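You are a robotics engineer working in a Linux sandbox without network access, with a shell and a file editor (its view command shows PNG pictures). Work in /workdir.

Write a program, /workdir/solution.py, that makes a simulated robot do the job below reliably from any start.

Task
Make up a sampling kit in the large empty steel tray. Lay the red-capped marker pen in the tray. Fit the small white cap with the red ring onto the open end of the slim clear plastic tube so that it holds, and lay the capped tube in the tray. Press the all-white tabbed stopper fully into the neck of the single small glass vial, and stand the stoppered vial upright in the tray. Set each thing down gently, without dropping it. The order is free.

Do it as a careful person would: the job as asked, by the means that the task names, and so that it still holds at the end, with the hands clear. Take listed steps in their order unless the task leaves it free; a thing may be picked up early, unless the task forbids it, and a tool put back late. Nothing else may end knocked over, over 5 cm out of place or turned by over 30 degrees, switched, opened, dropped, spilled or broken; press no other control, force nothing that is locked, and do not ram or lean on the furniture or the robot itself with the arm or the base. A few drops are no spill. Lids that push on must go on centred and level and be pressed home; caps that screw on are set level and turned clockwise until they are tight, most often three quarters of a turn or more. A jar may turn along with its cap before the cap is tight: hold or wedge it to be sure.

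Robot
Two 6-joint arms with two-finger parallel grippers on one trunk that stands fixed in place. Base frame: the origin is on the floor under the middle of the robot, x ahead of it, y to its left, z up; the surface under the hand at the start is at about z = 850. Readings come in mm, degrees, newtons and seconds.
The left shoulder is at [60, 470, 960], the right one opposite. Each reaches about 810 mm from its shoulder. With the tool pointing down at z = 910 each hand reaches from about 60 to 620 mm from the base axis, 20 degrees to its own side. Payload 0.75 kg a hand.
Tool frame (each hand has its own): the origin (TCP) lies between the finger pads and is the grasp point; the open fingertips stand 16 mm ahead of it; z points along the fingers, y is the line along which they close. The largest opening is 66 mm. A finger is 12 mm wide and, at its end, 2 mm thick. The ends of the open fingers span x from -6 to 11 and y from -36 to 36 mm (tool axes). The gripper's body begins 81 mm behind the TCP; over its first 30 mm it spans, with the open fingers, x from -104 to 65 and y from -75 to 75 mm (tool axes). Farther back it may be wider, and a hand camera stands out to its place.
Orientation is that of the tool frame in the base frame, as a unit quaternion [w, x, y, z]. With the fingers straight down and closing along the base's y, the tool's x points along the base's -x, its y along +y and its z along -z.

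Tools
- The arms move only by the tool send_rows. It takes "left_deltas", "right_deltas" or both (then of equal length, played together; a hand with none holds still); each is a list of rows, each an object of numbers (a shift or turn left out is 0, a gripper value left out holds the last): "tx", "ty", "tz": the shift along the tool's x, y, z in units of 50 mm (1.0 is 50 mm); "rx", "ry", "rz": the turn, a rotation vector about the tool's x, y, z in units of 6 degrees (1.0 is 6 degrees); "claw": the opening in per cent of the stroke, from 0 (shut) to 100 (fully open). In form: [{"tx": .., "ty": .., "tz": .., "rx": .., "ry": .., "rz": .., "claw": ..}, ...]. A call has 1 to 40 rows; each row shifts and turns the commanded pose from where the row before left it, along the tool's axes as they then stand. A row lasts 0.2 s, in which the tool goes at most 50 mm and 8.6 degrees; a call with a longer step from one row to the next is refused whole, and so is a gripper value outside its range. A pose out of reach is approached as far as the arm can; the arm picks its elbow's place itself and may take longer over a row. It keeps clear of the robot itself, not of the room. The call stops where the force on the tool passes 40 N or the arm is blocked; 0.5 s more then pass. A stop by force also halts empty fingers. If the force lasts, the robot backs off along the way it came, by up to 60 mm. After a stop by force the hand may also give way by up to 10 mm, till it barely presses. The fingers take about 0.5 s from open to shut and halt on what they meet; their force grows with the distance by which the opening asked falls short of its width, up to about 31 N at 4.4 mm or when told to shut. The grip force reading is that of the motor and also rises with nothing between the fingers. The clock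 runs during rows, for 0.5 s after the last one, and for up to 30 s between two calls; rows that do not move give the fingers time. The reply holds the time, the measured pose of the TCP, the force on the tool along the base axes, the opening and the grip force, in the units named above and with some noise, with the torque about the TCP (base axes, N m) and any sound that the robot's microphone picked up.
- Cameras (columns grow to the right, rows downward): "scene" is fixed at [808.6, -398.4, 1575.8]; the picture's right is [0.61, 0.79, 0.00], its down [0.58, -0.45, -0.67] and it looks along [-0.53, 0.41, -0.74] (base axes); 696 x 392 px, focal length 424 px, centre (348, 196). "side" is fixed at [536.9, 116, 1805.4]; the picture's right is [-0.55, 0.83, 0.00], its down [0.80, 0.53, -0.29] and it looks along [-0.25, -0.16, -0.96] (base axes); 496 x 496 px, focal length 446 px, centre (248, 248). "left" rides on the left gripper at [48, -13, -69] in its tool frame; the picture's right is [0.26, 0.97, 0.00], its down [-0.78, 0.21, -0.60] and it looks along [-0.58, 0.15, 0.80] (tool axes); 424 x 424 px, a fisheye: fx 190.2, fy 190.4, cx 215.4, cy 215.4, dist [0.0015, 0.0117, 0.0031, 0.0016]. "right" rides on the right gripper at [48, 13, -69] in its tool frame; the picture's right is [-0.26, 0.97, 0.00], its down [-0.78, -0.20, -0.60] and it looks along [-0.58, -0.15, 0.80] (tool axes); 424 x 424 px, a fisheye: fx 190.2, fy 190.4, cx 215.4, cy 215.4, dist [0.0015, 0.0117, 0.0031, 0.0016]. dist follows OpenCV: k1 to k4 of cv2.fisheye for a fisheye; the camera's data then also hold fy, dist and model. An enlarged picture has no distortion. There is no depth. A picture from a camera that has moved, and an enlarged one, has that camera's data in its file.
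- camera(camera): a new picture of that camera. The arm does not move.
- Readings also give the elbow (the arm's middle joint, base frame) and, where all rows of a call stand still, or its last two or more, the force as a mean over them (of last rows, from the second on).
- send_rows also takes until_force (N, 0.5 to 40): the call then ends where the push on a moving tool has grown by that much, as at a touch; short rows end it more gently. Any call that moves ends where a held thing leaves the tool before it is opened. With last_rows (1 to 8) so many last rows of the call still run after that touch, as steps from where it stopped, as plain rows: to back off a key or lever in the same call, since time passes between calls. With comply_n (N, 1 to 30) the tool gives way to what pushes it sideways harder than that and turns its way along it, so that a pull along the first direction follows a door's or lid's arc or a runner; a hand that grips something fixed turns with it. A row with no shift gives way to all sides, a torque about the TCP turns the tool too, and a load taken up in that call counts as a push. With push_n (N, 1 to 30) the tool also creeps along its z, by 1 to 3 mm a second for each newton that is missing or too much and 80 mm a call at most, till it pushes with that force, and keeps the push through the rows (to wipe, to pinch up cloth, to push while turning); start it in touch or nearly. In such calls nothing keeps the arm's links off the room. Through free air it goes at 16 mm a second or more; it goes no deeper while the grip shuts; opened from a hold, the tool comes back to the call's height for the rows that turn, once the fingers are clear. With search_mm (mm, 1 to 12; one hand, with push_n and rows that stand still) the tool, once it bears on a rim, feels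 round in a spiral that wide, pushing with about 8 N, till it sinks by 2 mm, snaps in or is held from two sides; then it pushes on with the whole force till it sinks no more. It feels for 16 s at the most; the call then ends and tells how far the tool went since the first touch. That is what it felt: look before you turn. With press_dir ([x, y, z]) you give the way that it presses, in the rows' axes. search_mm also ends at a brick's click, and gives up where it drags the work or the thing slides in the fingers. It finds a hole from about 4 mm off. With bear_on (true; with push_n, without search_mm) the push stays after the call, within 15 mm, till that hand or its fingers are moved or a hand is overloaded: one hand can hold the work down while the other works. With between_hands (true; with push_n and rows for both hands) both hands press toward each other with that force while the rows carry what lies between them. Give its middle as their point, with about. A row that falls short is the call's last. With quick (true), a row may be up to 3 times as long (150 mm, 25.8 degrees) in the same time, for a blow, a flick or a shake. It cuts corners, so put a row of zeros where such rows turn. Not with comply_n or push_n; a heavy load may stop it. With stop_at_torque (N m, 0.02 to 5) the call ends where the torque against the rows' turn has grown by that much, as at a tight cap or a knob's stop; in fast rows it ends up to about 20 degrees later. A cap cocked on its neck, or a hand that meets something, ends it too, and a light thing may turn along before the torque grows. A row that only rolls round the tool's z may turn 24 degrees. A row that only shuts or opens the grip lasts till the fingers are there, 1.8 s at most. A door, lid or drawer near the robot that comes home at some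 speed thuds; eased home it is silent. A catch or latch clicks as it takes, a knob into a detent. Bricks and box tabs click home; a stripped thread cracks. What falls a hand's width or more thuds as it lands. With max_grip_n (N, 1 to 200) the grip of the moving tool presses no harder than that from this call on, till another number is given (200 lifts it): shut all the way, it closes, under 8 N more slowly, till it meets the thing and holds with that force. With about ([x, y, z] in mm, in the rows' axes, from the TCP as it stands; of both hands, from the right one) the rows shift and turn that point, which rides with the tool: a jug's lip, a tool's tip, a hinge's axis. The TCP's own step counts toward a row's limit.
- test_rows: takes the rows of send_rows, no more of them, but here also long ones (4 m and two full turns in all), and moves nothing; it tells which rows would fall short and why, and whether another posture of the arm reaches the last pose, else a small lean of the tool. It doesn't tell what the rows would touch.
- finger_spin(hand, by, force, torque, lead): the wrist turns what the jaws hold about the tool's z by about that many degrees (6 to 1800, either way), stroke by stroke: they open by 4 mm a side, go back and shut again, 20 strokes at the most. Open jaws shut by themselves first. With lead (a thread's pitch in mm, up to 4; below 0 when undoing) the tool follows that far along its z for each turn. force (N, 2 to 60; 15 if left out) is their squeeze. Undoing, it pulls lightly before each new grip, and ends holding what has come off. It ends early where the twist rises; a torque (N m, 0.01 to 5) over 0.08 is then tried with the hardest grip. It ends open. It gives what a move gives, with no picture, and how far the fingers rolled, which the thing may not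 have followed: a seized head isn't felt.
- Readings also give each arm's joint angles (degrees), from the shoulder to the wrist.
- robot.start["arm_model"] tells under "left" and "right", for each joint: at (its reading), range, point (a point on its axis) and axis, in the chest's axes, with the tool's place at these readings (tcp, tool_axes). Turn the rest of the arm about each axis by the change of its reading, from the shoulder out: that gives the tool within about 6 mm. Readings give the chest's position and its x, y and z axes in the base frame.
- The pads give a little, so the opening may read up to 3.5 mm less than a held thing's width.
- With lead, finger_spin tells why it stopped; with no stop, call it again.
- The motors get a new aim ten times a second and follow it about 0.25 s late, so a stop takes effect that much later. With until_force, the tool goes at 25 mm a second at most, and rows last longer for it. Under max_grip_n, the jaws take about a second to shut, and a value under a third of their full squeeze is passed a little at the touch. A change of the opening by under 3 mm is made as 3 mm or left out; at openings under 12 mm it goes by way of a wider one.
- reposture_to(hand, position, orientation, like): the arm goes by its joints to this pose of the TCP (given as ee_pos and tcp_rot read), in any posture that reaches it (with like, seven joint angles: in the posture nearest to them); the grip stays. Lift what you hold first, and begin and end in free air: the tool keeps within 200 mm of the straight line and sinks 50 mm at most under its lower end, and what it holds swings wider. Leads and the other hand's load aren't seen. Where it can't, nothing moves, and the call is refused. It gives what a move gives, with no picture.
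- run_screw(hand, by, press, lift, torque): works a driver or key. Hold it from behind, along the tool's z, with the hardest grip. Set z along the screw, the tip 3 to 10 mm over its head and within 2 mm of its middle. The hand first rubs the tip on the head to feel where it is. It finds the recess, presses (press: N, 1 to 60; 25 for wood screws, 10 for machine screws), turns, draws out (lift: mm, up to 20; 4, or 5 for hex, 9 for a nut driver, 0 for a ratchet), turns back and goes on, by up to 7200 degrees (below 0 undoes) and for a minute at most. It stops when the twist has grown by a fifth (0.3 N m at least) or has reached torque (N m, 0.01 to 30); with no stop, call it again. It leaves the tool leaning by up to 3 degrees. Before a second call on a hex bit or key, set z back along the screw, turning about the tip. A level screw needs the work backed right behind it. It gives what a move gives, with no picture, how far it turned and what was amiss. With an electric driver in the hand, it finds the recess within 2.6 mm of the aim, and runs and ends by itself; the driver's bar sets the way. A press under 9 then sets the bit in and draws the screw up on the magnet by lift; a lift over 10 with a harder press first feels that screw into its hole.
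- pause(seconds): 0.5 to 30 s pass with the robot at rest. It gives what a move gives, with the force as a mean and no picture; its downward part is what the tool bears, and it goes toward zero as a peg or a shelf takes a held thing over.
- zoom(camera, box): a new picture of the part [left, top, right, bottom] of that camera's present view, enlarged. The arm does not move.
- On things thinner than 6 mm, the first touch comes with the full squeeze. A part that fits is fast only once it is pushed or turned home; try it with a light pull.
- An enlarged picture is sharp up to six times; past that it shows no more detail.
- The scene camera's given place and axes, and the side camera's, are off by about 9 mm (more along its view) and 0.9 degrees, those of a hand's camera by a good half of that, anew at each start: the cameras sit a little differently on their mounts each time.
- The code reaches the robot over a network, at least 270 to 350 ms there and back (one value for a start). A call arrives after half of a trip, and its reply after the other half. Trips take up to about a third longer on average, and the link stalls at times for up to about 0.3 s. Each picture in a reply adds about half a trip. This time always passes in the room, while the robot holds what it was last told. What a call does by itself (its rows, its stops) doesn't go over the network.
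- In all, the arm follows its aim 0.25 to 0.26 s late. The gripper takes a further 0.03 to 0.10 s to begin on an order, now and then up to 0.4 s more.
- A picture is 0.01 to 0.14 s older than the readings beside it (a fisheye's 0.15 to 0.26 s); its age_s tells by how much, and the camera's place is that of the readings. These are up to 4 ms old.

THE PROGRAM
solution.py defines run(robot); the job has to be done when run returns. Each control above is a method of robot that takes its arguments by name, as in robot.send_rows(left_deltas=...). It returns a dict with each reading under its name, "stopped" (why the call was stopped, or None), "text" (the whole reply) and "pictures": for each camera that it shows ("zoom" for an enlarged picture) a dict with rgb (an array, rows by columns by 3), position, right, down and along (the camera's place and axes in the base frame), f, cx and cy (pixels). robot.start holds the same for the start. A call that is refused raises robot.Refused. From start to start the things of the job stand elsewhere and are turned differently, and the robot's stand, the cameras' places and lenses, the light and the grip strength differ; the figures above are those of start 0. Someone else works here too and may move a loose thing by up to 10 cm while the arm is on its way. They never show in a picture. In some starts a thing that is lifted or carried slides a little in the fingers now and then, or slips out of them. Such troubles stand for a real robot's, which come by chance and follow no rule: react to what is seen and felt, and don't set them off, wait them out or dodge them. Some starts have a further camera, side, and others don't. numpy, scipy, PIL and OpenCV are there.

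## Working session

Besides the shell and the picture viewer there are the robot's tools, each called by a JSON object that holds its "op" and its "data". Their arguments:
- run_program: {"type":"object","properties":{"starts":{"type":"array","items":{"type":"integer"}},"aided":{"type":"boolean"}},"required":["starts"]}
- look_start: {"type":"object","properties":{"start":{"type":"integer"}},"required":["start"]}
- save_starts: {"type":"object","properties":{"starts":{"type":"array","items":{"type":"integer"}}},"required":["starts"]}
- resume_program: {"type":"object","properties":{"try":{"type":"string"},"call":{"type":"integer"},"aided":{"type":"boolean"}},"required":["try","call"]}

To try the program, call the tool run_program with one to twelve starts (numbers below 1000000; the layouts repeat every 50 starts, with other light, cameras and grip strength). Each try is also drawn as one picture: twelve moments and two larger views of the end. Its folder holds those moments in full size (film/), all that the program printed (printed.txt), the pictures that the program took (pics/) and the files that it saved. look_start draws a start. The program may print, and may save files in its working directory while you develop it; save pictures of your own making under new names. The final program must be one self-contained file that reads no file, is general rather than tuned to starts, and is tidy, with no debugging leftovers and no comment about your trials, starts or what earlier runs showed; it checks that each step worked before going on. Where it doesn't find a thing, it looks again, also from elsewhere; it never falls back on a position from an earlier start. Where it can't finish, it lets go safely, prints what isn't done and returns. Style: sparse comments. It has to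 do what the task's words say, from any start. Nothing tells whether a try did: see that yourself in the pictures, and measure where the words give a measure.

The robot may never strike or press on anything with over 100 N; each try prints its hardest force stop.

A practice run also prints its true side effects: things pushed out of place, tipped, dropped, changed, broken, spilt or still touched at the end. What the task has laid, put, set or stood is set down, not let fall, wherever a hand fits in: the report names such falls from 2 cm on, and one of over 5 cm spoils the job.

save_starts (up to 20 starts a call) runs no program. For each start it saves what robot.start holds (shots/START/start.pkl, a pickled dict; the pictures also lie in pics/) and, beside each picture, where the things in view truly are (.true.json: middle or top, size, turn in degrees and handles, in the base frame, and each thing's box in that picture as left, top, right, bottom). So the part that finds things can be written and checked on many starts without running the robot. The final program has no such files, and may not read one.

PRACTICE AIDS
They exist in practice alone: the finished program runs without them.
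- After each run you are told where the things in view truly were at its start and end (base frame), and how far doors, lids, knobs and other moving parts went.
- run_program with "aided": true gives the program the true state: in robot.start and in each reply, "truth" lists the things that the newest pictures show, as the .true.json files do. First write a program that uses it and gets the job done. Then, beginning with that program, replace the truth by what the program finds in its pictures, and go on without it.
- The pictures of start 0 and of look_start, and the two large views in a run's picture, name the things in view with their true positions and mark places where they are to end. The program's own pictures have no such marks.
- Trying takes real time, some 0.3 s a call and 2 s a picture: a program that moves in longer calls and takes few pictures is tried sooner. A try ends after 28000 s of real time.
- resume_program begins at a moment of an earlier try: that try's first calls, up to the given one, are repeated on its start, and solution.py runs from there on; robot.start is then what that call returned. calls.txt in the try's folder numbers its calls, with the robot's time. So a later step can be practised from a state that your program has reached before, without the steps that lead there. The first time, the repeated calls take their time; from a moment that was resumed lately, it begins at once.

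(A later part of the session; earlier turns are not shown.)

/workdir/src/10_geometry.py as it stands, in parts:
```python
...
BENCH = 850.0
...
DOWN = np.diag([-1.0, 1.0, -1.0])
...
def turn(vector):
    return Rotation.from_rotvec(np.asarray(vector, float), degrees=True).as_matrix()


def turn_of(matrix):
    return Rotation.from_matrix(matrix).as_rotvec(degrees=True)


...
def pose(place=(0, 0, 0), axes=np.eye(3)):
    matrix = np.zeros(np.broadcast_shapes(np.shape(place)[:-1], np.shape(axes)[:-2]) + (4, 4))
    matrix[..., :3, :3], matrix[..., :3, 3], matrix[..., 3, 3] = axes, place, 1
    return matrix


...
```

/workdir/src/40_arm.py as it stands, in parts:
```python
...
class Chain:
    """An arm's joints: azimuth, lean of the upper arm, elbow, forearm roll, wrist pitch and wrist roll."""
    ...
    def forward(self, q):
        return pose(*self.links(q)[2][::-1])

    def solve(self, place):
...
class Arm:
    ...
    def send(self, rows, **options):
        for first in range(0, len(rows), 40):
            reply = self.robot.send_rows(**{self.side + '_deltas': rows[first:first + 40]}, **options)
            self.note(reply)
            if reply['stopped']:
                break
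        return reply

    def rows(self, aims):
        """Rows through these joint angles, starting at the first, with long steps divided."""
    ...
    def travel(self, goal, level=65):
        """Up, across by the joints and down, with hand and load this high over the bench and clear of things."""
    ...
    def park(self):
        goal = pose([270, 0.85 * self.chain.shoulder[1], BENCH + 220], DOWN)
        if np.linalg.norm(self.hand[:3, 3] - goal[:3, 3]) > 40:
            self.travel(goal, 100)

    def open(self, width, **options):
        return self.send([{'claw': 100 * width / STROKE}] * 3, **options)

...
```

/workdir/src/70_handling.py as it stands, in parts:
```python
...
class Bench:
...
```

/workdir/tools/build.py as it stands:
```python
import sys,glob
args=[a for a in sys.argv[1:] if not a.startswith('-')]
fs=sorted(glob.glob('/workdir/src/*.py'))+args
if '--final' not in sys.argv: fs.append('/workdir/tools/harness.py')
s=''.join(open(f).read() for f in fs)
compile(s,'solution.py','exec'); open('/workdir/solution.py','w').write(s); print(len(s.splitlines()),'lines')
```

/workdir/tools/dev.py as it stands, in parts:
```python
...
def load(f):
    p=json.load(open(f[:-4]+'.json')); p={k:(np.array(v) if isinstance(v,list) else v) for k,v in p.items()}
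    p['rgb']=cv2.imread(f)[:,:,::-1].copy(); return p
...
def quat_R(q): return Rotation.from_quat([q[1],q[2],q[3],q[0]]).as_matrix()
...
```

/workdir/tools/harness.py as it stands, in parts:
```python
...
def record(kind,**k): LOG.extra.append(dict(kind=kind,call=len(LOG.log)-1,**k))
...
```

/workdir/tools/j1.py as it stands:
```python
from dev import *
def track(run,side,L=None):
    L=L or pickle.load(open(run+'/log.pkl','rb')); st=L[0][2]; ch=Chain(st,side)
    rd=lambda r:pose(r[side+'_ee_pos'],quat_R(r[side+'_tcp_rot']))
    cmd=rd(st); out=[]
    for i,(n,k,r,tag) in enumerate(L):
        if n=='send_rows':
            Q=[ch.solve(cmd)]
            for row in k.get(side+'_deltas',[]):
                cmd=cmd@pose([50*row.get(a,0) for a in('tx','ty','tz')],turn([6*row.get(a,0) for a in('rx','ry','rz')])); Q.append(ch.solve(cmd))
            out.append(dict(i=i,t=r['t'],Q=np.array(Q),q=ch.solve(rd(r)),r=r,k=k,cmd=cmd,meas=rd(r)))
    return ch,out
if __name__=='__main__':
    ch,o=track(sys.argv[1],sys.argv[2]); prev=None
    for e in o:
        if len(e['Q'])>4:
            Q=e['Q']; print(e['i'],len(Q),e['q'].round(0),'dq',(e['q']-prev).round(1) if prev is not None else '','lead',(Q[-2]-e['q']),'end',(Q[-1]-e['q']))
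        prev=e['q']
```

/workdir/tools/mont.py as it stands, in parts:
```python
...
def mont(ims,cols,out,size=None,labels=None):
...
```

```bash
cd /workdir && cat > tools/j2.py <<'E'
from j1 import *
from scipy.optimize import least_squares
L=pickle.load(open('runs/012_start1/log.pkl','rb'))+pickle.load(open('runs/013_start1/log.pkl','rb'))[1:]
ch,o=track(None,'right',L); prev=None
np.set_printoptions(precision=2,suppress=True,linewidth=200,sign=' ',floatmode='fixed')
for e in o[-22:]:
    Q=e['Q']
    if prev is not None and len(Q)>1: print(e['i'],len(Q),'dcmd',Q[-1]-Q[0],'dq',e['q']-prev,'end',Q[-1]-e['q'],'F',np.array(e['r'].get('right_mean force',e['r']['right_force'])).round(0))
    prev=e['q']
print(e['q']); print(e['r']['text'])
E
python3 tools/j2.py
```

```text
72 6 dcmd [-0.01 -1.78 -1.58 -0.01  3.36  0.02] dq [ 0.01 -1.72 -1.94 -0.05  3.63 -0.11] end [ 0.07 -0.63  0.58  0.21 -0.68 -0.07] F [-1.00 -1.00 -3.00]
73 10 dcmd [-16.90  -0.42  -7.75  -0.61   8.63 -16.49] dq [-16.92   0.17  -8.18  -0.23   8.68 -16.57] end [ 0.09 -1.22  1.01 -0.17 -0.73  0.01] F [ 4.00  2.00 -2.00]
76 7 dcmd [-0.04  1.00  2.34  0.10 -3.19 -0.06] dq [ 0.01  0.57  2.32 -0.05 -3.10 -0.19] end [ 0.04 -0.79  1.03 -0.02 -0.82  0.14] F [ 0.00  0.00 -1.00]
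77 6 dcmd [-0.03  0.51 -0.18  0.07 -0.02  0.26] dq [-0.04  0.26  0.06  0.25 -0.45  0.18] end [ 0.05 -0.54  0.80 -0.21 -0.38  0.21] F [ 5.00  3.00  1.00]
80 6 dcmd [-0.02  0.38  0.46 -0.09 -0.45  0.02] dq [-0.02  0.24  0.87 -0.17 -0.29  0.06] end [ 0.06 -0.41  0.39 -0.14 -0.54  0.17] F [-4.00 -2.00 -3.00]
82 6 dcmd [ 0.14  0.20 -0.32 -0.13 -0.32  0.19] dq [ 0.00  0.31 -0.37 -0.15 -0.28  0.05] end [ 0.19 -0.52  0.44 -0.12 -0.58  0.31] F [-8.00 -6.00 -4.00]
84 6 dcmd [ 0.05  0.10 -0.19  0.15  0.28 -0.02] dq [ 0.07  0.36 -0.30  0.14  0.15  0.27] end [ 0.17 -0.78  0.55 -0.11 -0.45  0.02] F [-1.00 -2.00 -3.00]
86 6 dcmd [-0.05 -0.48  0.27  0.03  0.04 -0.06] dq [ 0.05 -0.63  0.59 -0.02 -0.19  0.05] end [ 0.07 -0.62  0.22 -0.06 -0.22 -0.09] F [ 2.00  2.00 -0.00]
88 6 dcmd [-0.04  0.29 -0.36 -0.00  0.12 -0.04] dq [-0.02  0.17 -0.49 -0.00  0.44  0.01] end [ 0.05 -0.50  0.35 -0.06 -0.53 -0.13] F [-5.00 -5.00 -2.00]
90 5 dcmd [ 0.02  0.15  0.20  0.01 -0.35 -0.01] dq [ 0.01  0.01 -0.04 -0.02 -0.20  0.01] end [ 0.05 -0.36  0.59 -0.03 -0.68 -0.16] F [-0.00 -1.00  1.00]
91 5 dcmd [ 0.02  0.15  0.20  0.01 -0.35 -0.01] dq [ 0.03  0.00  0.04 -0.02 -0.39  0.03] end [ 0.04 -0.21  0.75 -0.00 -0.64 -0.19] F [ 1.00  0.00  3.00]
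92 5 dcmd [ 0.02  0.16  0.19  0.01 -0.35 -0.01] dq [ 0.02  0.04  0.17 -0.01 -0.44 -0.00] end [ 0.04 -0.10  0.77  0.02 -0.55 -0.20] F [ 4.00  2.00  4.00]
95 5 dcmd [ 0.02  0.16  0.19  0.01 -0.35 -0.01] dq [-0.00  0.03  0.08  0.01  0.01 -0.17] end [ 0.07  0.03  0.88  0.02 -0.91 -0.04] F [-0.00 -1.00  3.00]
96 5 dcmd [ 0.02  0.16  0.19  0.01 -0.35 -0.01] dq [ 0.07 -0.00  0.18 -0.02 -0.52  0.05] end [ 0.02  0.20  0.89  0.05 -0.74 -0.10] F [ 3.00  1.00  5.00]
97 5 dcmd [ 0.02  0.16  0.19  0.01 -0.35 -0.01] dq [ 0.01  0.01  0.21 -0.00 -0.34  0.15] end [ 0.03  0.35  0.87  0.06 -0.74 -0.26] F [ 2.00  2.00  6.00]
100 5 dcmd [ 0.02  0.16  0.18  0.01 -0.35 -0.01] dq [ 0.05 -0.00  0.07 -0.01 -0.29 -0.12] end [ 0.00  0.51  0.98  0.09 -0.79 -0.15] F [ 0.00 -1.00  9.00]
101 5 dcmd [ 0.02  0.17  0.18  0.01 -0.35 -0.01] dq [ 0.04  0.08 -0.04  0.11 -0.28 -0.01] end [-0.02  0.60  1.20 -0.01 -0.87 -0.14] F [  6.00   4.00  13.00]
102 5 dcmd [ 0.02  0.17  0.18  0.01 -0.35 -0.01] dq [-0.02 -0.12  0.14 -0.03 -0.48 -0.02] end [ 0.02  0.89  1.24  0.03 -0.74 -0.13] F [  3.00   2.00  14.00]
105 5 dcmd [ 0.02  0.17  0.18  0.01 -0.35 -0.01] dq [ 0.10  0.03  0.00 -0.15 -0.26  0.15] end [-0.06  1.03  1.41  0.19 -0.83 -0.30] F [  3.00   3.00  17.00]
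106 5 dcmd [ 0.02  0.17  0.17  0.01 -0.35 -0.01] dq [-0.08 -0.01  0.12  0.11 -0.45 -0.15] end [ 0.04  1.22  1.47  0.10 -0.72 -0.16] F [  3.00   3.00  18.00]
107 5 dcmd [ 0.02  0.17  0.17  0.01 -0.35 -0.01] dq [ 0.03  0.81  0.25 -0.05 -0.49  0.00] end [ 0.02  0.58  1.39  0.16 -0.58 -0.17] F [  2.00   1.00  12.00]
[ 39.16  23.77  91.35   4.43  62.73 -30.28]
t: 297.0
left_ee_pos: [268.7, 402.0, 1080.3]
left_tcp_rot: [0.001, -0.01, 1.0, 0.001]
left_force: [-0.2, -0.4, -1.0]
left_mean force: [0.03, 0.01, -0.13]
left_moment: [0.01, -0.04, -0.01]
left_width: 66.0
left_grip_force: 0.0
left_joint angles: [18.2, -26.3, 0.0, 111.6, -0.1, 94.7, 19.3]
left_elbow: [-16.1, 495.0, 1255.1]
right_ee_pos: [363.5, -205.0, 913.4]
right_tcp_rot: [0.016, -0.555, 0.831, 0.036]
right_force: [1.2, 1.9, 12.7]
right_mean force: [1.72, 1.27, 11.92]
right_moment: [-0.33, 0.27, 0.05]
right_width: 18.0
right_grip_force: 32.8
right_joint angles: [39.2, 12.5, 0.0, 102.6, 4.4, 62.8, -30.3]
right_elbow: [155.9, -392.1, 1239.9]
right joints allow a turn about the tool's z of: [200.0, -140.0]
chest position: [-0.1, 0.3, 959.9]
chest axes: [[1.0, 0.0, 0.0001], [0.0, 1.0, -0.0001], [-0.0001, 0.0001, 1.0]]
```

```bash
cd /workdir && cat > tools/j3.py <<'E'
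from j1 import *
def jac(ch,q):
    P=ch.forward(q); Q=ch.forward(q+0.01*np.eye(6))
    return np.hstack([(Q[:,:3,3]-P[:3,3])/1000/np.radians(.01),turn_of(Q[:,:3,:3]@P[:3,:3].T)/.01])
def data(run,side):
    ch,o=track(run,side); o=[e for e in o if e['k'].get(side+'_deltas') and len(e['Q'])<41]
    for e in o:
        r=e['r']; e['tau']=jac(ch,e['q'])@np.r_[r.get(side+'_mean force',r[side+'_force']),r[side+'_moment']]
    return ch,o
if __name__=='__main__':
  ims=[]
  for run in sys.argv[1:]:
    for side in('left','right'):
        ch,o=data(run,side); C=np.array([e['cmd'] for e in o]); q=np.array([e['q'] for e in o]); tau=np.array([e['tau'] for e in o])
        def res(x): return ((ch.solve(pose(x[:3],turn(x[3:6]))@C)-q)+tau*x[6:12]-x[12:18]*0).ravel()
        r=least_squares(res,np.zeros(18),loss='soft_l1',f_scale=.1); R=r.fun.reshape(-1,6)
        st=pickle.load(open(run+'/log.pkl','rb'))[0][2]
        print(run[-6:],side[0],len(o),'k',1/r.x[6:12],'res',R.std(0),'tau sd',tau.std(0),'rot0',turn_of(turn(r.x[3:6])@quat_R(st[side+'_tcp_rot'])@DOWN.T))
E
python3 tools/j3.py runs/012_start{0,1,2,3}
```

```text
start0 l 32 k [43.19  4.76 13.13 14.18 15.4   0.92] res [0.17 0.43 0.2  0.21 0.18 0.17] tau sd [0.54 2.12 2.34 0.27 1.08 0.04] rot0 [ 0.02  0.38 -0.15]
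start0 r 15 k [-61.31   4.29  23.99   8.15 -30.95   6.42] res [0.09 0.43 0.22 0.19 0.18 0.19] tau sd [0.8  1.19 2.72 0.35 1.58 0.04] rot0 [-0.1   0.41  0.1 ]
start1 l 12 k [15.7   5.17  7.82 -1.37  8.4  -6.8 ] res [0.24 0.51 0.32 0.2  0.27 0.3 ] tau sd [0.63 0.95 2.11 0.18 1.17 0.05] rot0 [-0.48  0.   -0.19]
start1 r 14 k [  3.26   1.6  -26.11  -6.49   4.52   0.38] res [0.16 0.38 0.33 0.19 0.25 0.18] tau sd [0.37 0.85 1.72 0.17 0.73 0.05] rot0 [0.21 0.06 0.05]
start2 l 18 k [10.44  1.73 16.72  6.77  5.37 -1.08] res [0.15 0.51 0.23 0.17 0.14 0.22] tau sd [0.57 0.85 1.65 0.36 0.8  0.03] rot0 [-0.15 -0.02 -0.09]
start2 r 14 k [ 132.2     2.77   18.53   10.72 -127.43    0.47] res [0.19 0.53 0.21 0.26 0.22 0.34] tau sd [0.51 1.12 2.41 0.26 1.17 0.04] rot0 [-0.12  0.26 -0.  ]
start3 l 35 k [174.83   3.77  14.81   3.7  -11.99  -1.05] res [0.17 0.42 0.16 0.2  0.19 0.2 ] tau sd [0.35 1.35 2.06 0.17 0.91 0.03] rot0 [ 0.    0.1  -0.05]
start3 r 14 k [ 36.71   1.97  36.84  -2.73 -11.48  -1.14] res [0.14 0.54 0.24 0.26 0.21 0.21] tau sd [0.57 0.82 1.75 0.24 0.82 0.03] rot0 [0.01 0.14 0.01]
```

```bash
cd /workdir && cat > exp/e7.py <<'E'


def run(robot):
    b=Bench(robot)
    for arm in b.arms: arm.park()
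    for arm,y in zip(b.arms,(200,-120)):
        arm.travel(pose([360,y,BENCH+120],DOWN),100)
        base=arm.joints.copy(); aim=base.copy(); amp=np.array([.5,2.0,1.2,.6,.6,.6])
        for s in np.r_[np.arange(1,7),np.arange(5,-7,-1),np.arange(-5,7),np.arange(5,-1,-1)]/6:
            new=base+amp*s; r=arm.send(arm.rows([aim,new])+[{}]*3); aim=new
            record('ramp',side=arm.side,cmd=aim-base,q=arm.joints,w=np.r_[arm.force,r[arm.side+'_moment']])
        arm.park()
E
python3 tools/build.py exp/e7.py
cat > tools/j4.py <<'E'
from j3 import *
ims=[]
for run in sys.argv[1:]:
    X=pickle.load(open(run+'/extra.pkl','rb')); st=pickle.load(open(run+'/log.pkl','rb'))[0][2]
    for side in('left','right'):
        E=[e for e in X if e['kind']=='ramp' and e['side']==side]; ch=Chain(st,side)
        c=np.array([e['cmd'] for e in E]); q=np.array([e['q'] for e in E]); tau=np.array([jac(ch,e['q'])@e['w'] for e in E]); q0=q[0].copy(); q=q-q.mean(0)
        lead=c-q; print(run[-7:],side,q0.round(),'k',np.array([np.cov(lead[:,j],tau[:,j])[0,1]/lead[:,j].var() for j in range(6)]),'play',(lead[[3,4,5,26,27,28,29]].mean(0)-lead[14:18].mean(0))/2,'tau',tau[[3,4,5,26,27,28,29]].mean(0),tau[14:18].mean(0))
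        for j in range(6):
            im=np.full((200,250,3),255,np.uint8); a=abs(c[:,j]).max()
            cv2.polylines(im,[np.c_[125+110*c[:,j]/a,100-90*q[:,j]/a].astype(np.int32)],False,(200,0,0),1,cv2.LINE_AA)
            cv2.polylines(im,[np.c_[125+110*c[:,j]/a,100+90*tau[:,j]/abs(tau[:,j]).max()].astype(np.int32)],False,(0,0,220),1,cv2.LINE_AA); ims.append(im)
mont(ims[:24],6,'v/a.png')
E
```

```text
1053 lines
```

{"op": "run_program", "data": {"starts": [1,2,3], "aided": true}}

```text
start 1: the program ran to its end; ended at 148 s after 78 calls; force stops 0; side effects: none; picture: runs/014_start1/film.png
truly, at the start (base frame, mm): marker pen middle [455.0, 56.0, 859.0], turned 164.0 degrees; steel instrument tray top [512.0, -124.0, 851.0], turned 54.0 degrees; plastic reservoir tube middle [298.0, 72.0, 859.0], turned -91.0 degrees; white tabbed stopper middle [267.0, -150.0, 860.0], turned 154.0 degrees; vial neck top [361.0, -216.0, 882.0], turned 41.0 degrees; empty glass vial middle [361.0, -216.0, 872.0], turned 41.0 degrees; red-ringed cap middle [250.0, -50.0, 864.0], turned -90.0 degrees; steel instrument tray middle [512.0, -124.0, 861.0], turned 54.0 degrees
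truly, at the end (base frame, mm): marker pen middle [455.0, 56.0, 859.0], turned 164.0 degrees; steel instrument tray top [512.0, -124.0, 851.0], turned 54.0 degrees; plastic reservoir tube middle [298.0, 72.0, 859.0], turned -91.0 degrees; white tabbed stopper middle [267.0, -150.0, 860.0], turned 154.0 degrees; vial neck top [361.0, -216.0, 882.0], turned 41.0 degrees; empty glass vial middle [361.0, -216.0, 872.0], turned 41.0 degrees; red-ringed cap middle [250.0, -50.0, 864.0], turned -90.0 degrees; steel instrument tray middle [512.0, -124.0, 861.0], turned 54.0 degrees
truly, parts that move: lab balance tare button slides from 0 (shut) to 2 (open) mm: -0 at the start, -0 to -0 on the way, -0 at the end

start 2: the program ran to its end; ended at 149 s after 78 calls; force stops 0; side effects: none; picture: runs/014_start2/film.png
truly, at the start (base frame, mm): marker pen middle [369.0, 187.0, 859.0], turned 74.0 degrees; steel instrument tray top [543.0, -82.0, 851.0], turned -178.0 degrees; plastic reservoir tube middle [298.0, 22.0, 859.0], turned -91.0 degrees; white tabbed stopper middle [209.0, -147.0, 860.0], turned -162.0 degrees; vial neck top [485.0, -190.0, 882.0], turned 76.0 degrees; empty glass vial middle [485.0, -190.0, 872.0], turned 76.0 degrees; red-ringed cap middle [250.0, -100.0, 864.0], turned -90.0 degrees; steel instrument tray middle [543.0, -82.0, 861.0], turned -178.0 degrees
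truly, at the end (base frame, mm): marker pen middle [369.0, 187.0, 859.0], turned 74.0 degrees; steel instrument tray top [543.0, -82.0, 851.0], turned -178.0 degrees; plastic reservoir tube middle [298.0, 22.0, 859.0], turned -91.0 degrees; white tabbed stopper middle [209.0, -147.0, 860.0], turned -162.0 degrees; vial neck top [485.0, -190.0, 882.0], turned 76.0 degrees; empty glass vial middle [485.0, -190.0, 872.0], turned 76.0 degrees; red-ringed cap middle [250.0, -100.0, 864.0], turned -90.0 degrees
truly, parts that move: lab balance tare button slides from 0 (shut) to 2 (open) mm: -0 at the start, -0 to -0 on the way, -0 at the end

start 3: the program ran to its end; ended at 144 s after 78 calls; force stops 0; side effects: none; picture: runs/014_start3/film.png
truly, at the start (base frame, mm): marker pen middle [440.0, 155.0, 859.0], turned -9.0 degrees; steel instrument tray top [515.0, 5.0, 851.0], turned -8.0 degrees; plastic reservoir tube middle [298.0, 72.0, 859.0], turned -91.0 degrees; white tabbed stopper middle [248.0, -263.0, 860.0], turned 17.0 degrees; vial neck top [463.0, -173.0, 882.0], turned -117.0 degrees; empty glass vial middle [463.0, -173.0, 872.0], turned -117.0 degrees; red-ringed cap middle [250.0, -50.0, 864.0], turned -90.0 degrees; steel instrument tray middle [515.0, 5.0, 861.0], turned -8.0 degrees
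truly, at the end (base frame, mm): marker pen middle [440.0, 155.0, 859.0], turned -9.0 degrees; steel instrument tray top [515.0, 5.0, 851.0], turned -8.0 degrees; plastic reservoir tube middle [298.0, 72.0, 859.0], turned -91.0 degrees; white tabbed stopper middle [248.0, -263.0, 860.0], turned 17.0 degrees; vial neck top [463.0, -173.0, 882.0], turned -117.0 degrees; empty glass vial middle [463.0, -173.0, 872.0], turned -117.0 degrees; red-ringed cap middle [250.0, -50.0, 864.0], turned -90.0 degrees
truly, parts that move: lab balance tare button slides from 0 (shut) to 2 (open) mm: -0 at the start, -0 to -0 on the way, -0 at the end
```

```bash
cd /workdir && python3 tools/j4.py runs/014_start{1,2,3}
```

```text
_start1 left [-42.  22.  80.   1.  79. -42.] k [-0.53 -2.16 -4.54 -1.   -2.01 -0.12] play [0.12 0.96 0.21 0.11 0.16 0.14] tau [-0.18 -1.65 -1.09 -0.18 -0.21 -0.04] [ 0.1   2.35  0.59  0.15 -0.56  0.01]
_start1 right [49. 33. 63. -0. 84. 49.] k [-1.3  -2.34 -2.23 -1.09 -1.26 -0.09] play [0.17 1.07 0.38 0.14 0.12 0.22] tau [-0.22 -2.08 -1.35 -0.13 -0.08 -0.04] [ 0.28  2.9   0.46  0.25 -0.96  0.02]
_start2 left [-42.  22.  79.   0.  79. -42.] k [-1.05 -2.37 -3.09 -0.99 -2.28 -0.12] play [0.07 0.95 0.31 0.12 0.12 0.17] tau [-0.27 -1.6  -0.97 -0.19  0.06 -0.03] [ 0.26  2.77  1.24  0.22 -0.36  0.04]
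_start2 right [49. 32. 64. -0. 84. 49.] k [-1.18 -1.99 -2.54 -0.69 -2.49 -0.02] play [ 0.13  1.2   0.22  0.03  0.15 -0.02] tau [-0.19 -1.77 -0.84 -0.12  0.16 -0.03] [ 0.29  3.15  1.17  0.14 -0.66  0.03]
_start3 left [-42.  22.  80.   0.  79. -42.] k [-1.12 -2.52 -6.67 -1.04 -1.78 -0.11] play [0.14 1.07 0.32 0.07 0.23 0.33] tau [-0.2  -2.07 -1.87 -0.19 -0.48 -0.03] [ 0.18  3.26  2.18  0.21 -0.09  0.04]
_start3 right [49. 33. 63. -0. 84. 49.] k [-1.3  -2.22 -4.5  -0.56 -3.23 -0.06] play [0.15 1.09 0.29 0.03 0.16 0.02] tau [-0.27 -1.6  -0.7  -0.19 -0.   -0.03] [ 0.3   3.24  1.71  0.18 -0.24  0.02]
```

View /workdir/v/a.png

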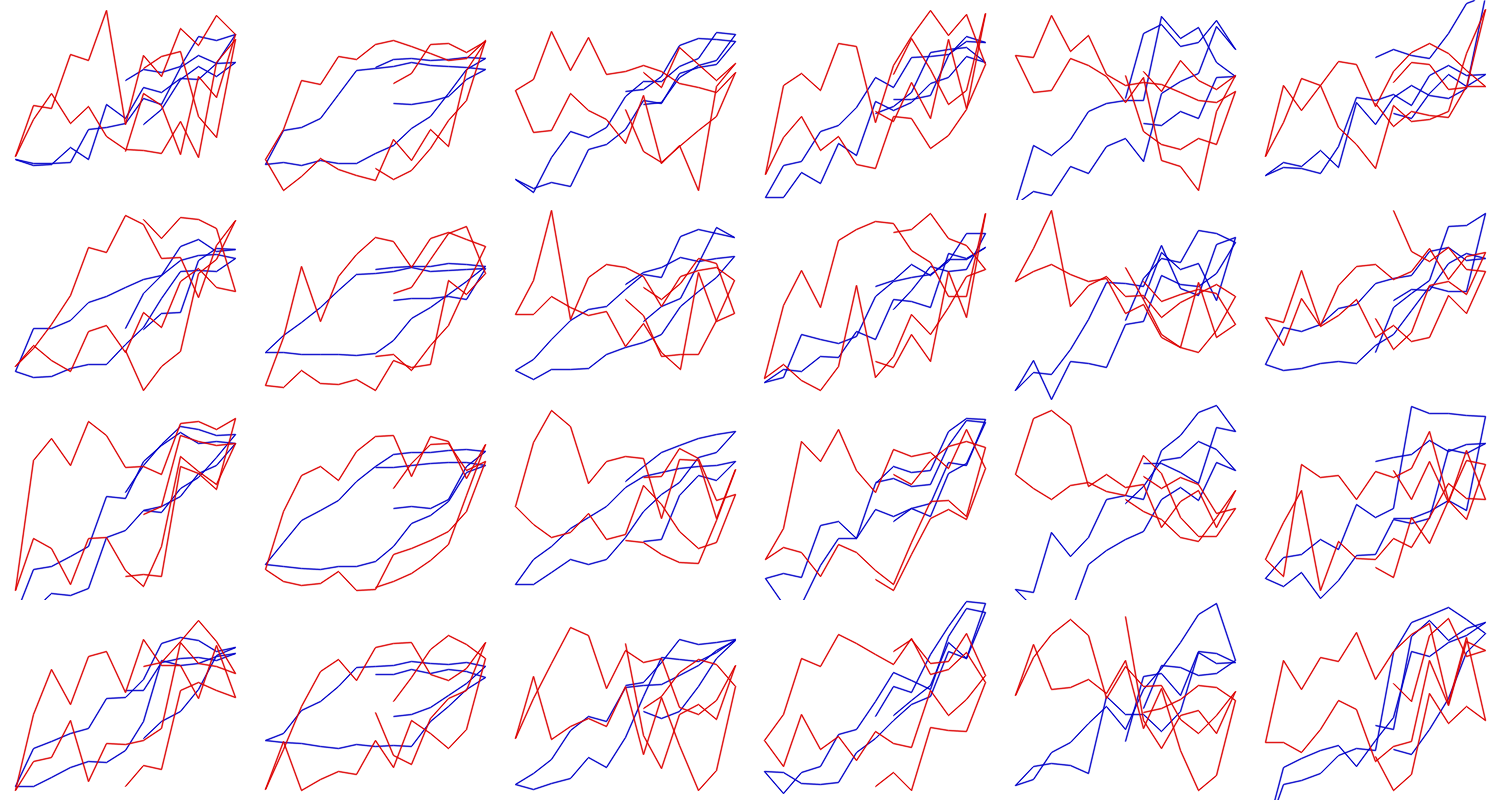

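```bash
cd /workdir && ls && wc -l src/* exp/* tools/* && cat src/10_geometry.py src/20_vision.py
```

```text
exp
pics
runs
shots
solution.py
src
start0
tools
v
    71 src/10_geometry.py
   273 src/20_vision.py
    93 src/30_shapes.py
   197 src/40_arm.py
    98 src/50_calibration.py
    60 src/60_things.py
   174 src/70_handling.py
    17 exp/e1.py
    20 exp/e2.py
    30 exp/e3.py
    32 exp/e4.py
    11 exp/e5.py
    26 exp/e6.py
    12 exp/e7.py
    13 tools/an1.py
    26 tools/an2.py
    24 tools/an3.py
    24 tools/an4.py
    19 tools/an5.py
    27 tools/base.py
     6 tools/build.py
    22 tools/c1.py
    55 tools/dev.py
    75 tools/harness.py
    18 tools/j1.py
    10 tools/j2.py
    18 tools/j3.py
    13 tools/j4.py
    25 tools/kin.py
    14 tools/logw.py
    43 tools/m1.py
    18 tools/m2.py
    32 tools/m3.py
    23 tools/m4.py
    58 tools/m5.py
    58 tools/m6.py
    23 tools/meas.py
    15 tools/mont.py
    31 tools/p1.py
    25 tools/s1.py
     6 tools/s2.py
    21 tools/s3.py
     7 tools/s4.py
    15 tools/s5.py
    13 tools/s6.py
     4 tools/sub.py
    17 tools/t1.py
    17 tools/t2.py
     9 tools/truth.py
  1938 total
import cv2
import numpy as np
from scipy.ndimage import maximum_filter1d
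from scipy.optimize import least_squares
from scipy.spatial.transform import Rotation

BENCH = 850.0
UP = np.array([0.0, 0.0, 1.0])
DOWN = np.diag([-1.0, 1.0, -1.0])
RANDOM = np.random.default_rng(0)


# Geometry: poses are 4 x 4 matrices, in mm and degrees.

def unit(v):
    v = np.asarray(v, float)
    return v / (np.linalg.norm(v, axis=-1, keepdims=True) + 1e-12)


def grid(*axes):
    return np.stack(np.meshgrid(*axes, indexing='ij'), -1).reshape(-1, len(axes))


def turn(vector):
    return Rotation.from_rotvec(np.asarray(vector, float), degrees=True).as_matrix()


def turn_of(matrix):
    return Rotation.from_matrix(matrix).as_rotvec(degrees=True)


def yawed(degrees):
    return turn(np.multiply.outer(degrees, UP))


def turn_between(a, b):
    return turn(unit(np.cross(a, b)) * angle(a, b))


def angle(a, b):
    return np.degrees(np.arccos(np.clip(unit(a) @ unit(b), -1, 1)))


def heading(v):
    return np.degrees(np.arctan2(v[1], v[0]))


def pose(place=(0, 0, 0), axes=np.eye(3)):
    matrix = np.zeros(np.broadcast_shapes(np.shape(place)[:-1], np.shape(axes)[:-2]) + (4, 4))
    matrix[..., :3, :3], matrix[..., :3, 3], matrix[..., 3, 3] = axes, place, 1
    return matrix


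def inverse(matrix):
    return np.linalg.inv(matrix)


def apply(matrix, points):
    return np.asarray(points, float) @ matrix[:3, :3].T + matrix[:3, 3]


def along(distance):
    return pose(np.multiply.outer(distance, UP))


def shifted(matrix, shift):
    return pose(shift) @ matrix


def spun(matrix, rotation, about):
    return pose(about - rotation @ about, rotation) @ matrix


# Seeing: outlines of known shapes are matched to the edges in a picture.

ANY, LIGHT, RED, MILKY = range(4)
BINS = 16
# From the logarithms of red, green and blue to lightness, redness and the bluish haze of clear plastic.
CUES = np.float32([[1 / 3, 1 / 3, 1 / 3], [0.5, -0.25, -0.25], [-0.3, -0.25, 0.69]])


def project(lens, place, points):
    x, y, z = np.moveaxis((np.asarray(points, float) - place[:3, 3]) @ place[:3, :3], -1, 0)
    if 'dist' in lens:
        off = np.hypot(x, y) + 1e-9
        theta = np.arctan2(off, z)
        gain = theta * np.polyval([*lens['dist'][::-1], 1], theta ** 2) / off
    else:
        gain = 1 / np.maximum(z, 1)
    return np.stack([lens['cx'] + lens['f'] * gain * x - 0.5, lens['cy'] + lens['f'] * gain * y - 0.5], -1)


def given_place(picture):
    u, _, v = np.linalg.svd(np.column_stack([picture[k] for k in ('right', 'down', 'along')]))
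    return pose(picture['position'], u @ v)


class View:
    def __init__(self, picture, place=None, hides=None):
        self.data, self.hides = picture, hides
        self.place = given_place(picture) if place is None else place
        self.eye = self.place[:3, 3]
        self.size = np.array(picture['rgb'].shape[1::-1])
        self.planes = np.log(cv2.GaussianBlur(picture['rgb'].astype(np.float32), (0, 0), 0.7) + 20) @ CUES.T
        smooth = cv2.GaussianBlur(self.planes, (0, 0), 0.8)
        self.dx, self.dy = (cv2.Sobel(smooth, -1, *order, scale=0.125) for order in ((1, 0), (0, 1)))
        light, _, milky = np.percentile(np.hypot(self.dx, self.dy), 30, axis=(0, 1))
        self.grain = np.float32([light, light, np.hypot(light, 0.0035), 0.7 * milky]).clip([0.0015] * 3 + [0.0004])
        self.maps = {}

    def project(self, points):
        return project(self.data, self.place, points)

    def ray(self, pixel):
        d = self.data
        x, y = (pixel[0] + 0.5 - d['cx']) / d['f'], (pixel[1] + 0.5 - d['cy']) / d['f']
        theta = off = np.hypot(x, y) + 1e-9
        if 'dist' not in d:
            return unit(self.place[:3, :3] @ [x, y, 1])
        for _ in range(4):
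            theta = off / np.polyval([*d['dist'][::-1], 1], theta ** 2)
        return unit(self.place[:3, :3] @ [x, y, off / np.tan(theta)])

    def scale(self, point):
        """Pixels per mm at a point."""
        return self.data['f'] / np.linalg.norm(point - self.eye, axis=-1)

    def holds(self, pixels, margin=2):
        return np.all((pixels >= margin) & (pixels < self.size - 1 - margin), axis=-1)

    def sample(self, image, pixels):
        flat = pixels.reshape(-1, pixels.shape[-2], 2).astype(np.float32)
        values = cv2.remap(image, flat, None, cv2.INTER_LINEAR, borderMode=cv2.BORDER_REPLICATE)
        return values.reshape(pixels.shape[:-1] + image.shape[2:])

    def edge_maps(self, stride):
        """For each cue and direction, how much more edge lies at a place than round about it."""
        if stride not in self.maps:
            power = self.dx ** 2 + self.dy ** 2
            floor = (5 * self.grain) ** 2
            maps = np.zeros((4, BINS, *(-(-self.size[::-1] // stride))), np.float32)
            spread = np.ones((2 * (stride // 2) + 1,) * 2, np.uint8)
            for k in range(BINS):
                a = 2 * np.pi * k / BINS
                across = np.float32(np.cos(a)) * self.dx + np.float32(np.sin(a)) * self.dy
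                shares = [(across ** 2).sum(2) / (power.sum(2) + floor[ANY]),
                          *(across.clip(0) ** 2 / (power + floor[1:])).transpose(2, 0, 1)]
                for cue, share in enumerate(shares):
                    pooled = cv2.dilate(share ** 3, spread)[::stride, ::stride]
                    maps[cue, k] = cv2.GaussianBlur(pooled, (0, 0), 0.6) - cv2.blur(pooled, (17, 17))
            self.maps[stride] = maps.reshape(4 * BINS, *maps.shape[2:])
        return self.maps[stride]


class Shape:
    """Edges of a body about its z axis: rings (r, z), walls (r0, z0, r1, z1) and wires (corners).

    Each may end in a cue: LIGHT, RED or MILKY, and the way in which that grows, as (outward, upward) or, for a
    wire, as a vector. Solids (r, z0, z1) hide what lies behind them.
    """

    def __init__(self, rings=(), walls=(), wires=(), solids=(), balls=(), step=1.5):
        self.walls, self.solids, self.balls, self.step = walls, solids, np.array(balls, float), step
        rows = []
        for r, z, *cue in rings:
            a = np.linspace(0, 2 * np.pi, max(8, int(2 * np.pi * r / step)), endpoint=False)
            out = np.column_stack([np.cos(a), np.sin(a), 0 * a])
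            kind, dr, dz = cue or (ANY, 0, 0)
            rows.append(np.column_stack([r * out + z * UP, np.cross(UP, out), dr * out + dz * UP, kind + 0 * a]))
        for corners, *cue in wires:
            rows += [self.line(a, b, *cue) for a, b in zip(corners, corners[1:])]
        self.rows = np.vstack(rows)
        low, high = self.rows[:, :3].min(0), self.rows[:, :3].max(0)
        self.middle, self.radius = (low + high) / 2, np.linalg.norm(high - low) / 2

    def line(self, a, b, kind=ANY, toward=(0, 0, 0)):
        a, b = np.asarray(a, float), np.asarray(b, float)
        length = np.sqrt((b - a) @ (b - a))
        count = min(max(1, round(length / self.step)), 30)
        rows = np.empty((count, 10))
        rows[:, :3] = a + (np.arange(count)[:, None] + 0.5) / count * (b - a)
        rows[:, 3:] = *(b - a) / length, *toward, kind
        return rows

    def edges(self, eye):
        """Rows of point, tangent, way of the cue and kind of the cue, for what shows from the eye."""
        rows = [self.rows]
        for r0, z0, r1, z1, *cue in self.walls:
            kind, dr = cue or (ANY, 0)
            cosine = (r0 + (r1 - r0) * (eye[2] - z0) / (z1 - z0)) / max(np.hypot(eye[0], eye[1]), 1e-6)
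            for side in (-1, 1) if abs(cosine) < 0.9 else ():
                a = np.arctan2(eye[1], eye[0]) + side * np.arccos(cosine)
                out = np.array([np.cos(a), np.sin(a), 0])
                rows.append(self.line(r0 * out + z0 * UP, r1 * out + z1 * UP, kind, dr * out))
        rows = np.vstack(rows)
        return rows[~self.hides(rows[:, :3], eye)]

    def distance(self, points):
        (*_, low, radius), (*_, high, _) = self.balls[[0, -1]]
        return np.linalg.norm(points - points[..., 2:].clip(low, high) * UP, axis=-1) - radius

    def hides(self, points, eye, margin=-0.02):
        rays = eye - points
        rise = np.where(abs(rays[:, 2]) < 1e-6, 1e-6, rays[:, 2])
        nearest = -np.sum(points[:, :2] * rays[:, :2], 1) / (np.sum(rays[:, :2] ** 2, 1) + 1e-9)
        hidden = np.zeros(len(points), bool)
        for r, z0, z1 in self.solids:
            a, b = np.sort([(z0 - margin - points[:, 2]) / rise, (z1 + margin - points[:, 2]) / rise], 0)
            s = np.clip(nearest, np.maximum(a, 0), b)
            hidden |= (b > 0) & (np.linalg.norm(points[:, :2] + s[:, None] * rays[:, :2], axis=1) < r + margin)
        return hidden


def outline(view, shape, place):
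    """The shape's edge points that the view can show, with their pixels, normals in the picture and cues."""
    rows = shape.edges((view.eye - place[:3, 3]) @ place[:3, :3])
    if view.hides:
        rows = rows[~view.hides(apply(place, rows[:, :3]))]
    points = apply(place, [rows[:, :3], rows[:, :3] + 0.1 * rows[:, 3:6], rows[:, :3] + 0.1 * rows[:, 6:9]])
    pixels, ahead, toward = view.project(points)
    normals = unit(ahead - pixels)[:, ::-1] * [1, -1]
    normals[np.sum(normals * (toward - pixels), 1) < 0] *= -1
    return points[0], pixels, normals, rows[:, 9].astype(int)


def sweep(view, shape, guesses, cell, grain, level=True, taken=()):
    """Slides each guess over its own square, cell mm wide, past the balls taken. Gives (score, pose), best first."""
    found = []
    middles = (np.asarray(guesses) @ [*shape.middle, 1])[:, :3]
    inside = view.holds(view.project(middles), -0.5 * cell * view.scale(middles.mean(0)))
    if not inside.any():
        return found
    scales = view.scale(middles[inside])
    stride = max(1, round(grain * np.median(scales)))
    half = int(np.ceil(0.7 * cell * scales.max() / stride))
    maps = view.edge_maps(stride)
    free = np.ones(maps.shape[1:], np.float32)
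    for *centre, radius in taken:
        cv2.circle(free, np.round(view.project(centre) / stride).clip(-1e4, 1e4).astype(int).tolist(),
                   round((radius + 5) * view.scale(centre) / stride), 0, -1)
    maps = np.pad(maps * free, ((0, 0), (2 * half, 2 * half), (2 * half, 2 * half)))
    windows = np.lib.stride_tricks.sliding_window_view(maps, (2 * half + 1,) * 2, axis=(1, 2))
    for guess, middle in zip(np.asarray(guesses)[inside], middles[inside]):
        _, pixels, normals, cues = outline(view, shape, guess)
        u, v = np.round(pixels / stride).astype(int).T + half
        keep = (u >= 0) & (v >= 0) & (u < windows.shape[2]) & (v < windows.shape[1])
        if keep.sum() < 12:
            continue
        bins = np.round(np.arctan2(normals[:, 1], normals[:, 0]) * BINS / (2 * np.pi)).astype(int) % BINS
        sides = np.linalg.svd(pixels[keep] - pixels[keep].mean(0), full_matrices=False)[0].T * keep.sum() ** 0.5
        total, *lopsided = np.tensordot(np.vstack([keep[keep], sides]).astype(np.float32),
                                        windows[(cues * BINS + bins)[keep], v[keep], u[keep]], 1)
        score = (total - 0.5 * np.hypot(*lopsided)) / (len(u) + 10)
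        row, column = np.unravel_index(score.argmax(), score.shape)
        ray = view.ray(view.project(middle) + stride * np.array([column - half, row - half]))
        if level:
            moved = shifted(guess, view.eye + ray * (middle[2] - view.eye[2]) / ray[2] - middle)
        else:
            moved = spun(guess, turn_between(middle - view.eye, ray), view.eye)
        found.append((float(score.max()), moved))
    return sorted(found, key=lambda item: -item[0])


def nearest_edges(view, pixels, normals, cues, reach):
    """How far along each normal the best edge lies, and how sure it is."""
    steps = np.arange(-reach - 1.25, reach + 1.26, 0.5)
    tangents = normals[:, ::-1] * [1, -1]
    spots = (pixels[:, None, None] + np.linspace(-2.5, 2.5, 5)[:, None, None] * tangents[:, None, None]
             + steps[:, None] * normals[:, None, None])
    profile = view.sample(view.planes, spots).mean(1)
    rise = (profile[:, 3:] - profile[:, :-3]) / 1.5
    steps = (steps[3:] + steps[:-3]) / 2
    slope = np.choose(cues[:, None], [np.linalg.norm(rise, axis=2), *rise.transpose(2, 0, 1)]).clip(0)
    peak = (slope[:, 1:-1] >= slope[:, 2:]) & (slope[:, 1:-1] >= slope[:, :-2])
    sure = slope ** 2 / (slope ** 2 + (4 * view.grain[cues, None]) ** 2)
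    merit = peak * (sure * slope ** 0.3)[:, 1:-1] / (1 + (steps[1:-1] / reach) ** 2)
    rows, best = np.arange(len(pixels)), merit.argmax(1) + 1
    low, mid, high = slope[rows, best - 1], slope[rows, best], slope[rows, best + 1]
    offset = steps[best] + 0.25 * np.clip((high - low) / (2 * mid - low - high + 1e-9), -1, 1)
    return offset, sure[rows, best] * (merit.max(1) > 0) * view.holds(pixels)


def support(view, shape, place):
    """The share of the outline that lies on edges."""
    _, pixels, normals, cues = outline(view, shape, place)
    if len(pixels) < 12:
        return 0.0
    offset, sure = nearest_edges(view, pixels, normals, cues, 2.5)
    return float(np.mean(sure * np.exp(-(offset / 1.5) ** 2)))


def fit(view, shape, place, sway, lean, reaches=(6, 5, 4, 3, 2, 2)):
    """Refines a pose that may be off by sway (mm) and lean (degrees), along and about the base's axes."""
    stiffness = 1 / np.concatenate([np.broadcast_to(sway, 3), np.broadcast_to(lean, 3)]).astype(float) ** 2
    start = place
    for reach in reaches:
        points, pixels, normals, cues = outline(view, shape, place)
        if view.holds(pixels).sum() < 12:
            break
        offset, sure = nearest_edges(view, pixels, normals, cues, reach)
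        middle = apply(place, shape.middle)
        moves = [points + 0.1 * axis for axis in np.eye(3)]
        moves += [points + np.radians(0.1) * np.cross(axis, points - middle) for axis in np.eye(3)]
        slopes = np.sum((view.project(moves) - pixels) * normals, 2).T / 0.1
        astray = np.concatenate([middle - apply(start, shape.middle), turn_of(place[:3, :3] @ start[:3, :3].T)])
        change = np.zeros(6)
        for width in (reach, reach / 1.5, reach / 2, reach / 2):
            weight = 0.25 * sure / (1 + ((offset - slopes @ change) / width) ** 2) ** 2
            change = np.linalg.solve(slopes.T * weight @ slopes + np.diag(stiffness),
                                     slopes.T * weight @ offset - stiffness * astray)
        place = shifted(spun(place, turn(change[3:]), middle), change[:3])
    return place


def best_fit(view, shape, places, sway, lean, reaches=(6, 5, 4, 3, 2, 2)):
    """Support and pose of the best of the fits from these poses."""
    fits = [fit(view, shape, place, sway, lean, reaches) for place in places]
    return max(((support(view, shape, place), place) for place in fits), key=lambda item: item[0], default=(0, None))


def enlarged(robot, camera, lens, place, point, radius):
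    size = np.array(lens['rgb'].shape[1::-1])
    half = np.clip(lens['f'] * np.arctan2(radius, np.linalg.norm(point - place[:3, 3])), size[1] / 12, size[1] / 2)
    middle = np.clip(project(lens, place, point), half, size - half)
    return robot.zoom(camera=camera, box=[round(v) for v in (*middle - half, *middle + half)])['pictures']['zoom']


def mosaic(robot, camera, region):
    """One picture, enlarged three times, of all that a fixed camera shows of a region."""
    lens = robot.start['pictures'][camera]
    size = np.array(lens['rgb'].shape[1::-1])
    pixels = project(lens, given_place(lens), region)
    low = pixels.min(0).clip(0, size - size // 3).astype(int)
    high = (pixels.max(0) - size // 3).clip(low, size - size // 3).astype(int)
    whole = 3 * (high - low + size // 3)
    cx, cy = 3 * ([lens['cx'], lens['cy']] - low)
    total = np.zeros((*whole[::-1], 4), np.float32)
    fade = np.outer(*(np.minimum(np.arange(1, n + 1), np.arange(n, 0, -1)).clip(0, 30) for n in size[::-1]))
    for corner in grid(*map(np.linspace, low, high, np.ceil((high - low) / (size / 3 - 10)).astype(int) + 1)):
        tile = robot.zoom(camera=camera, box=[int(v) for v in (*corner, *corner + size // 3)])['pictures']['zoom']
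        gain = 3 * lens['f'] / tile['f']
        warp = np.array([[gain, 0, cx - gain * tile['cx']], [0, gain, cy - gain * tile['cy']]])
        total += cv2.warpAffine(np.dstack([tile['rgb'] * fade[..., None], fade]).astype(np.float32), warp, whole.tolist())
    return {**lens, 'rgb': total[..., :3] / (total[..., 3:] + 1e-6), 'f': 3 * lens['f'], 'cx': cx, 'cy': cy}
```

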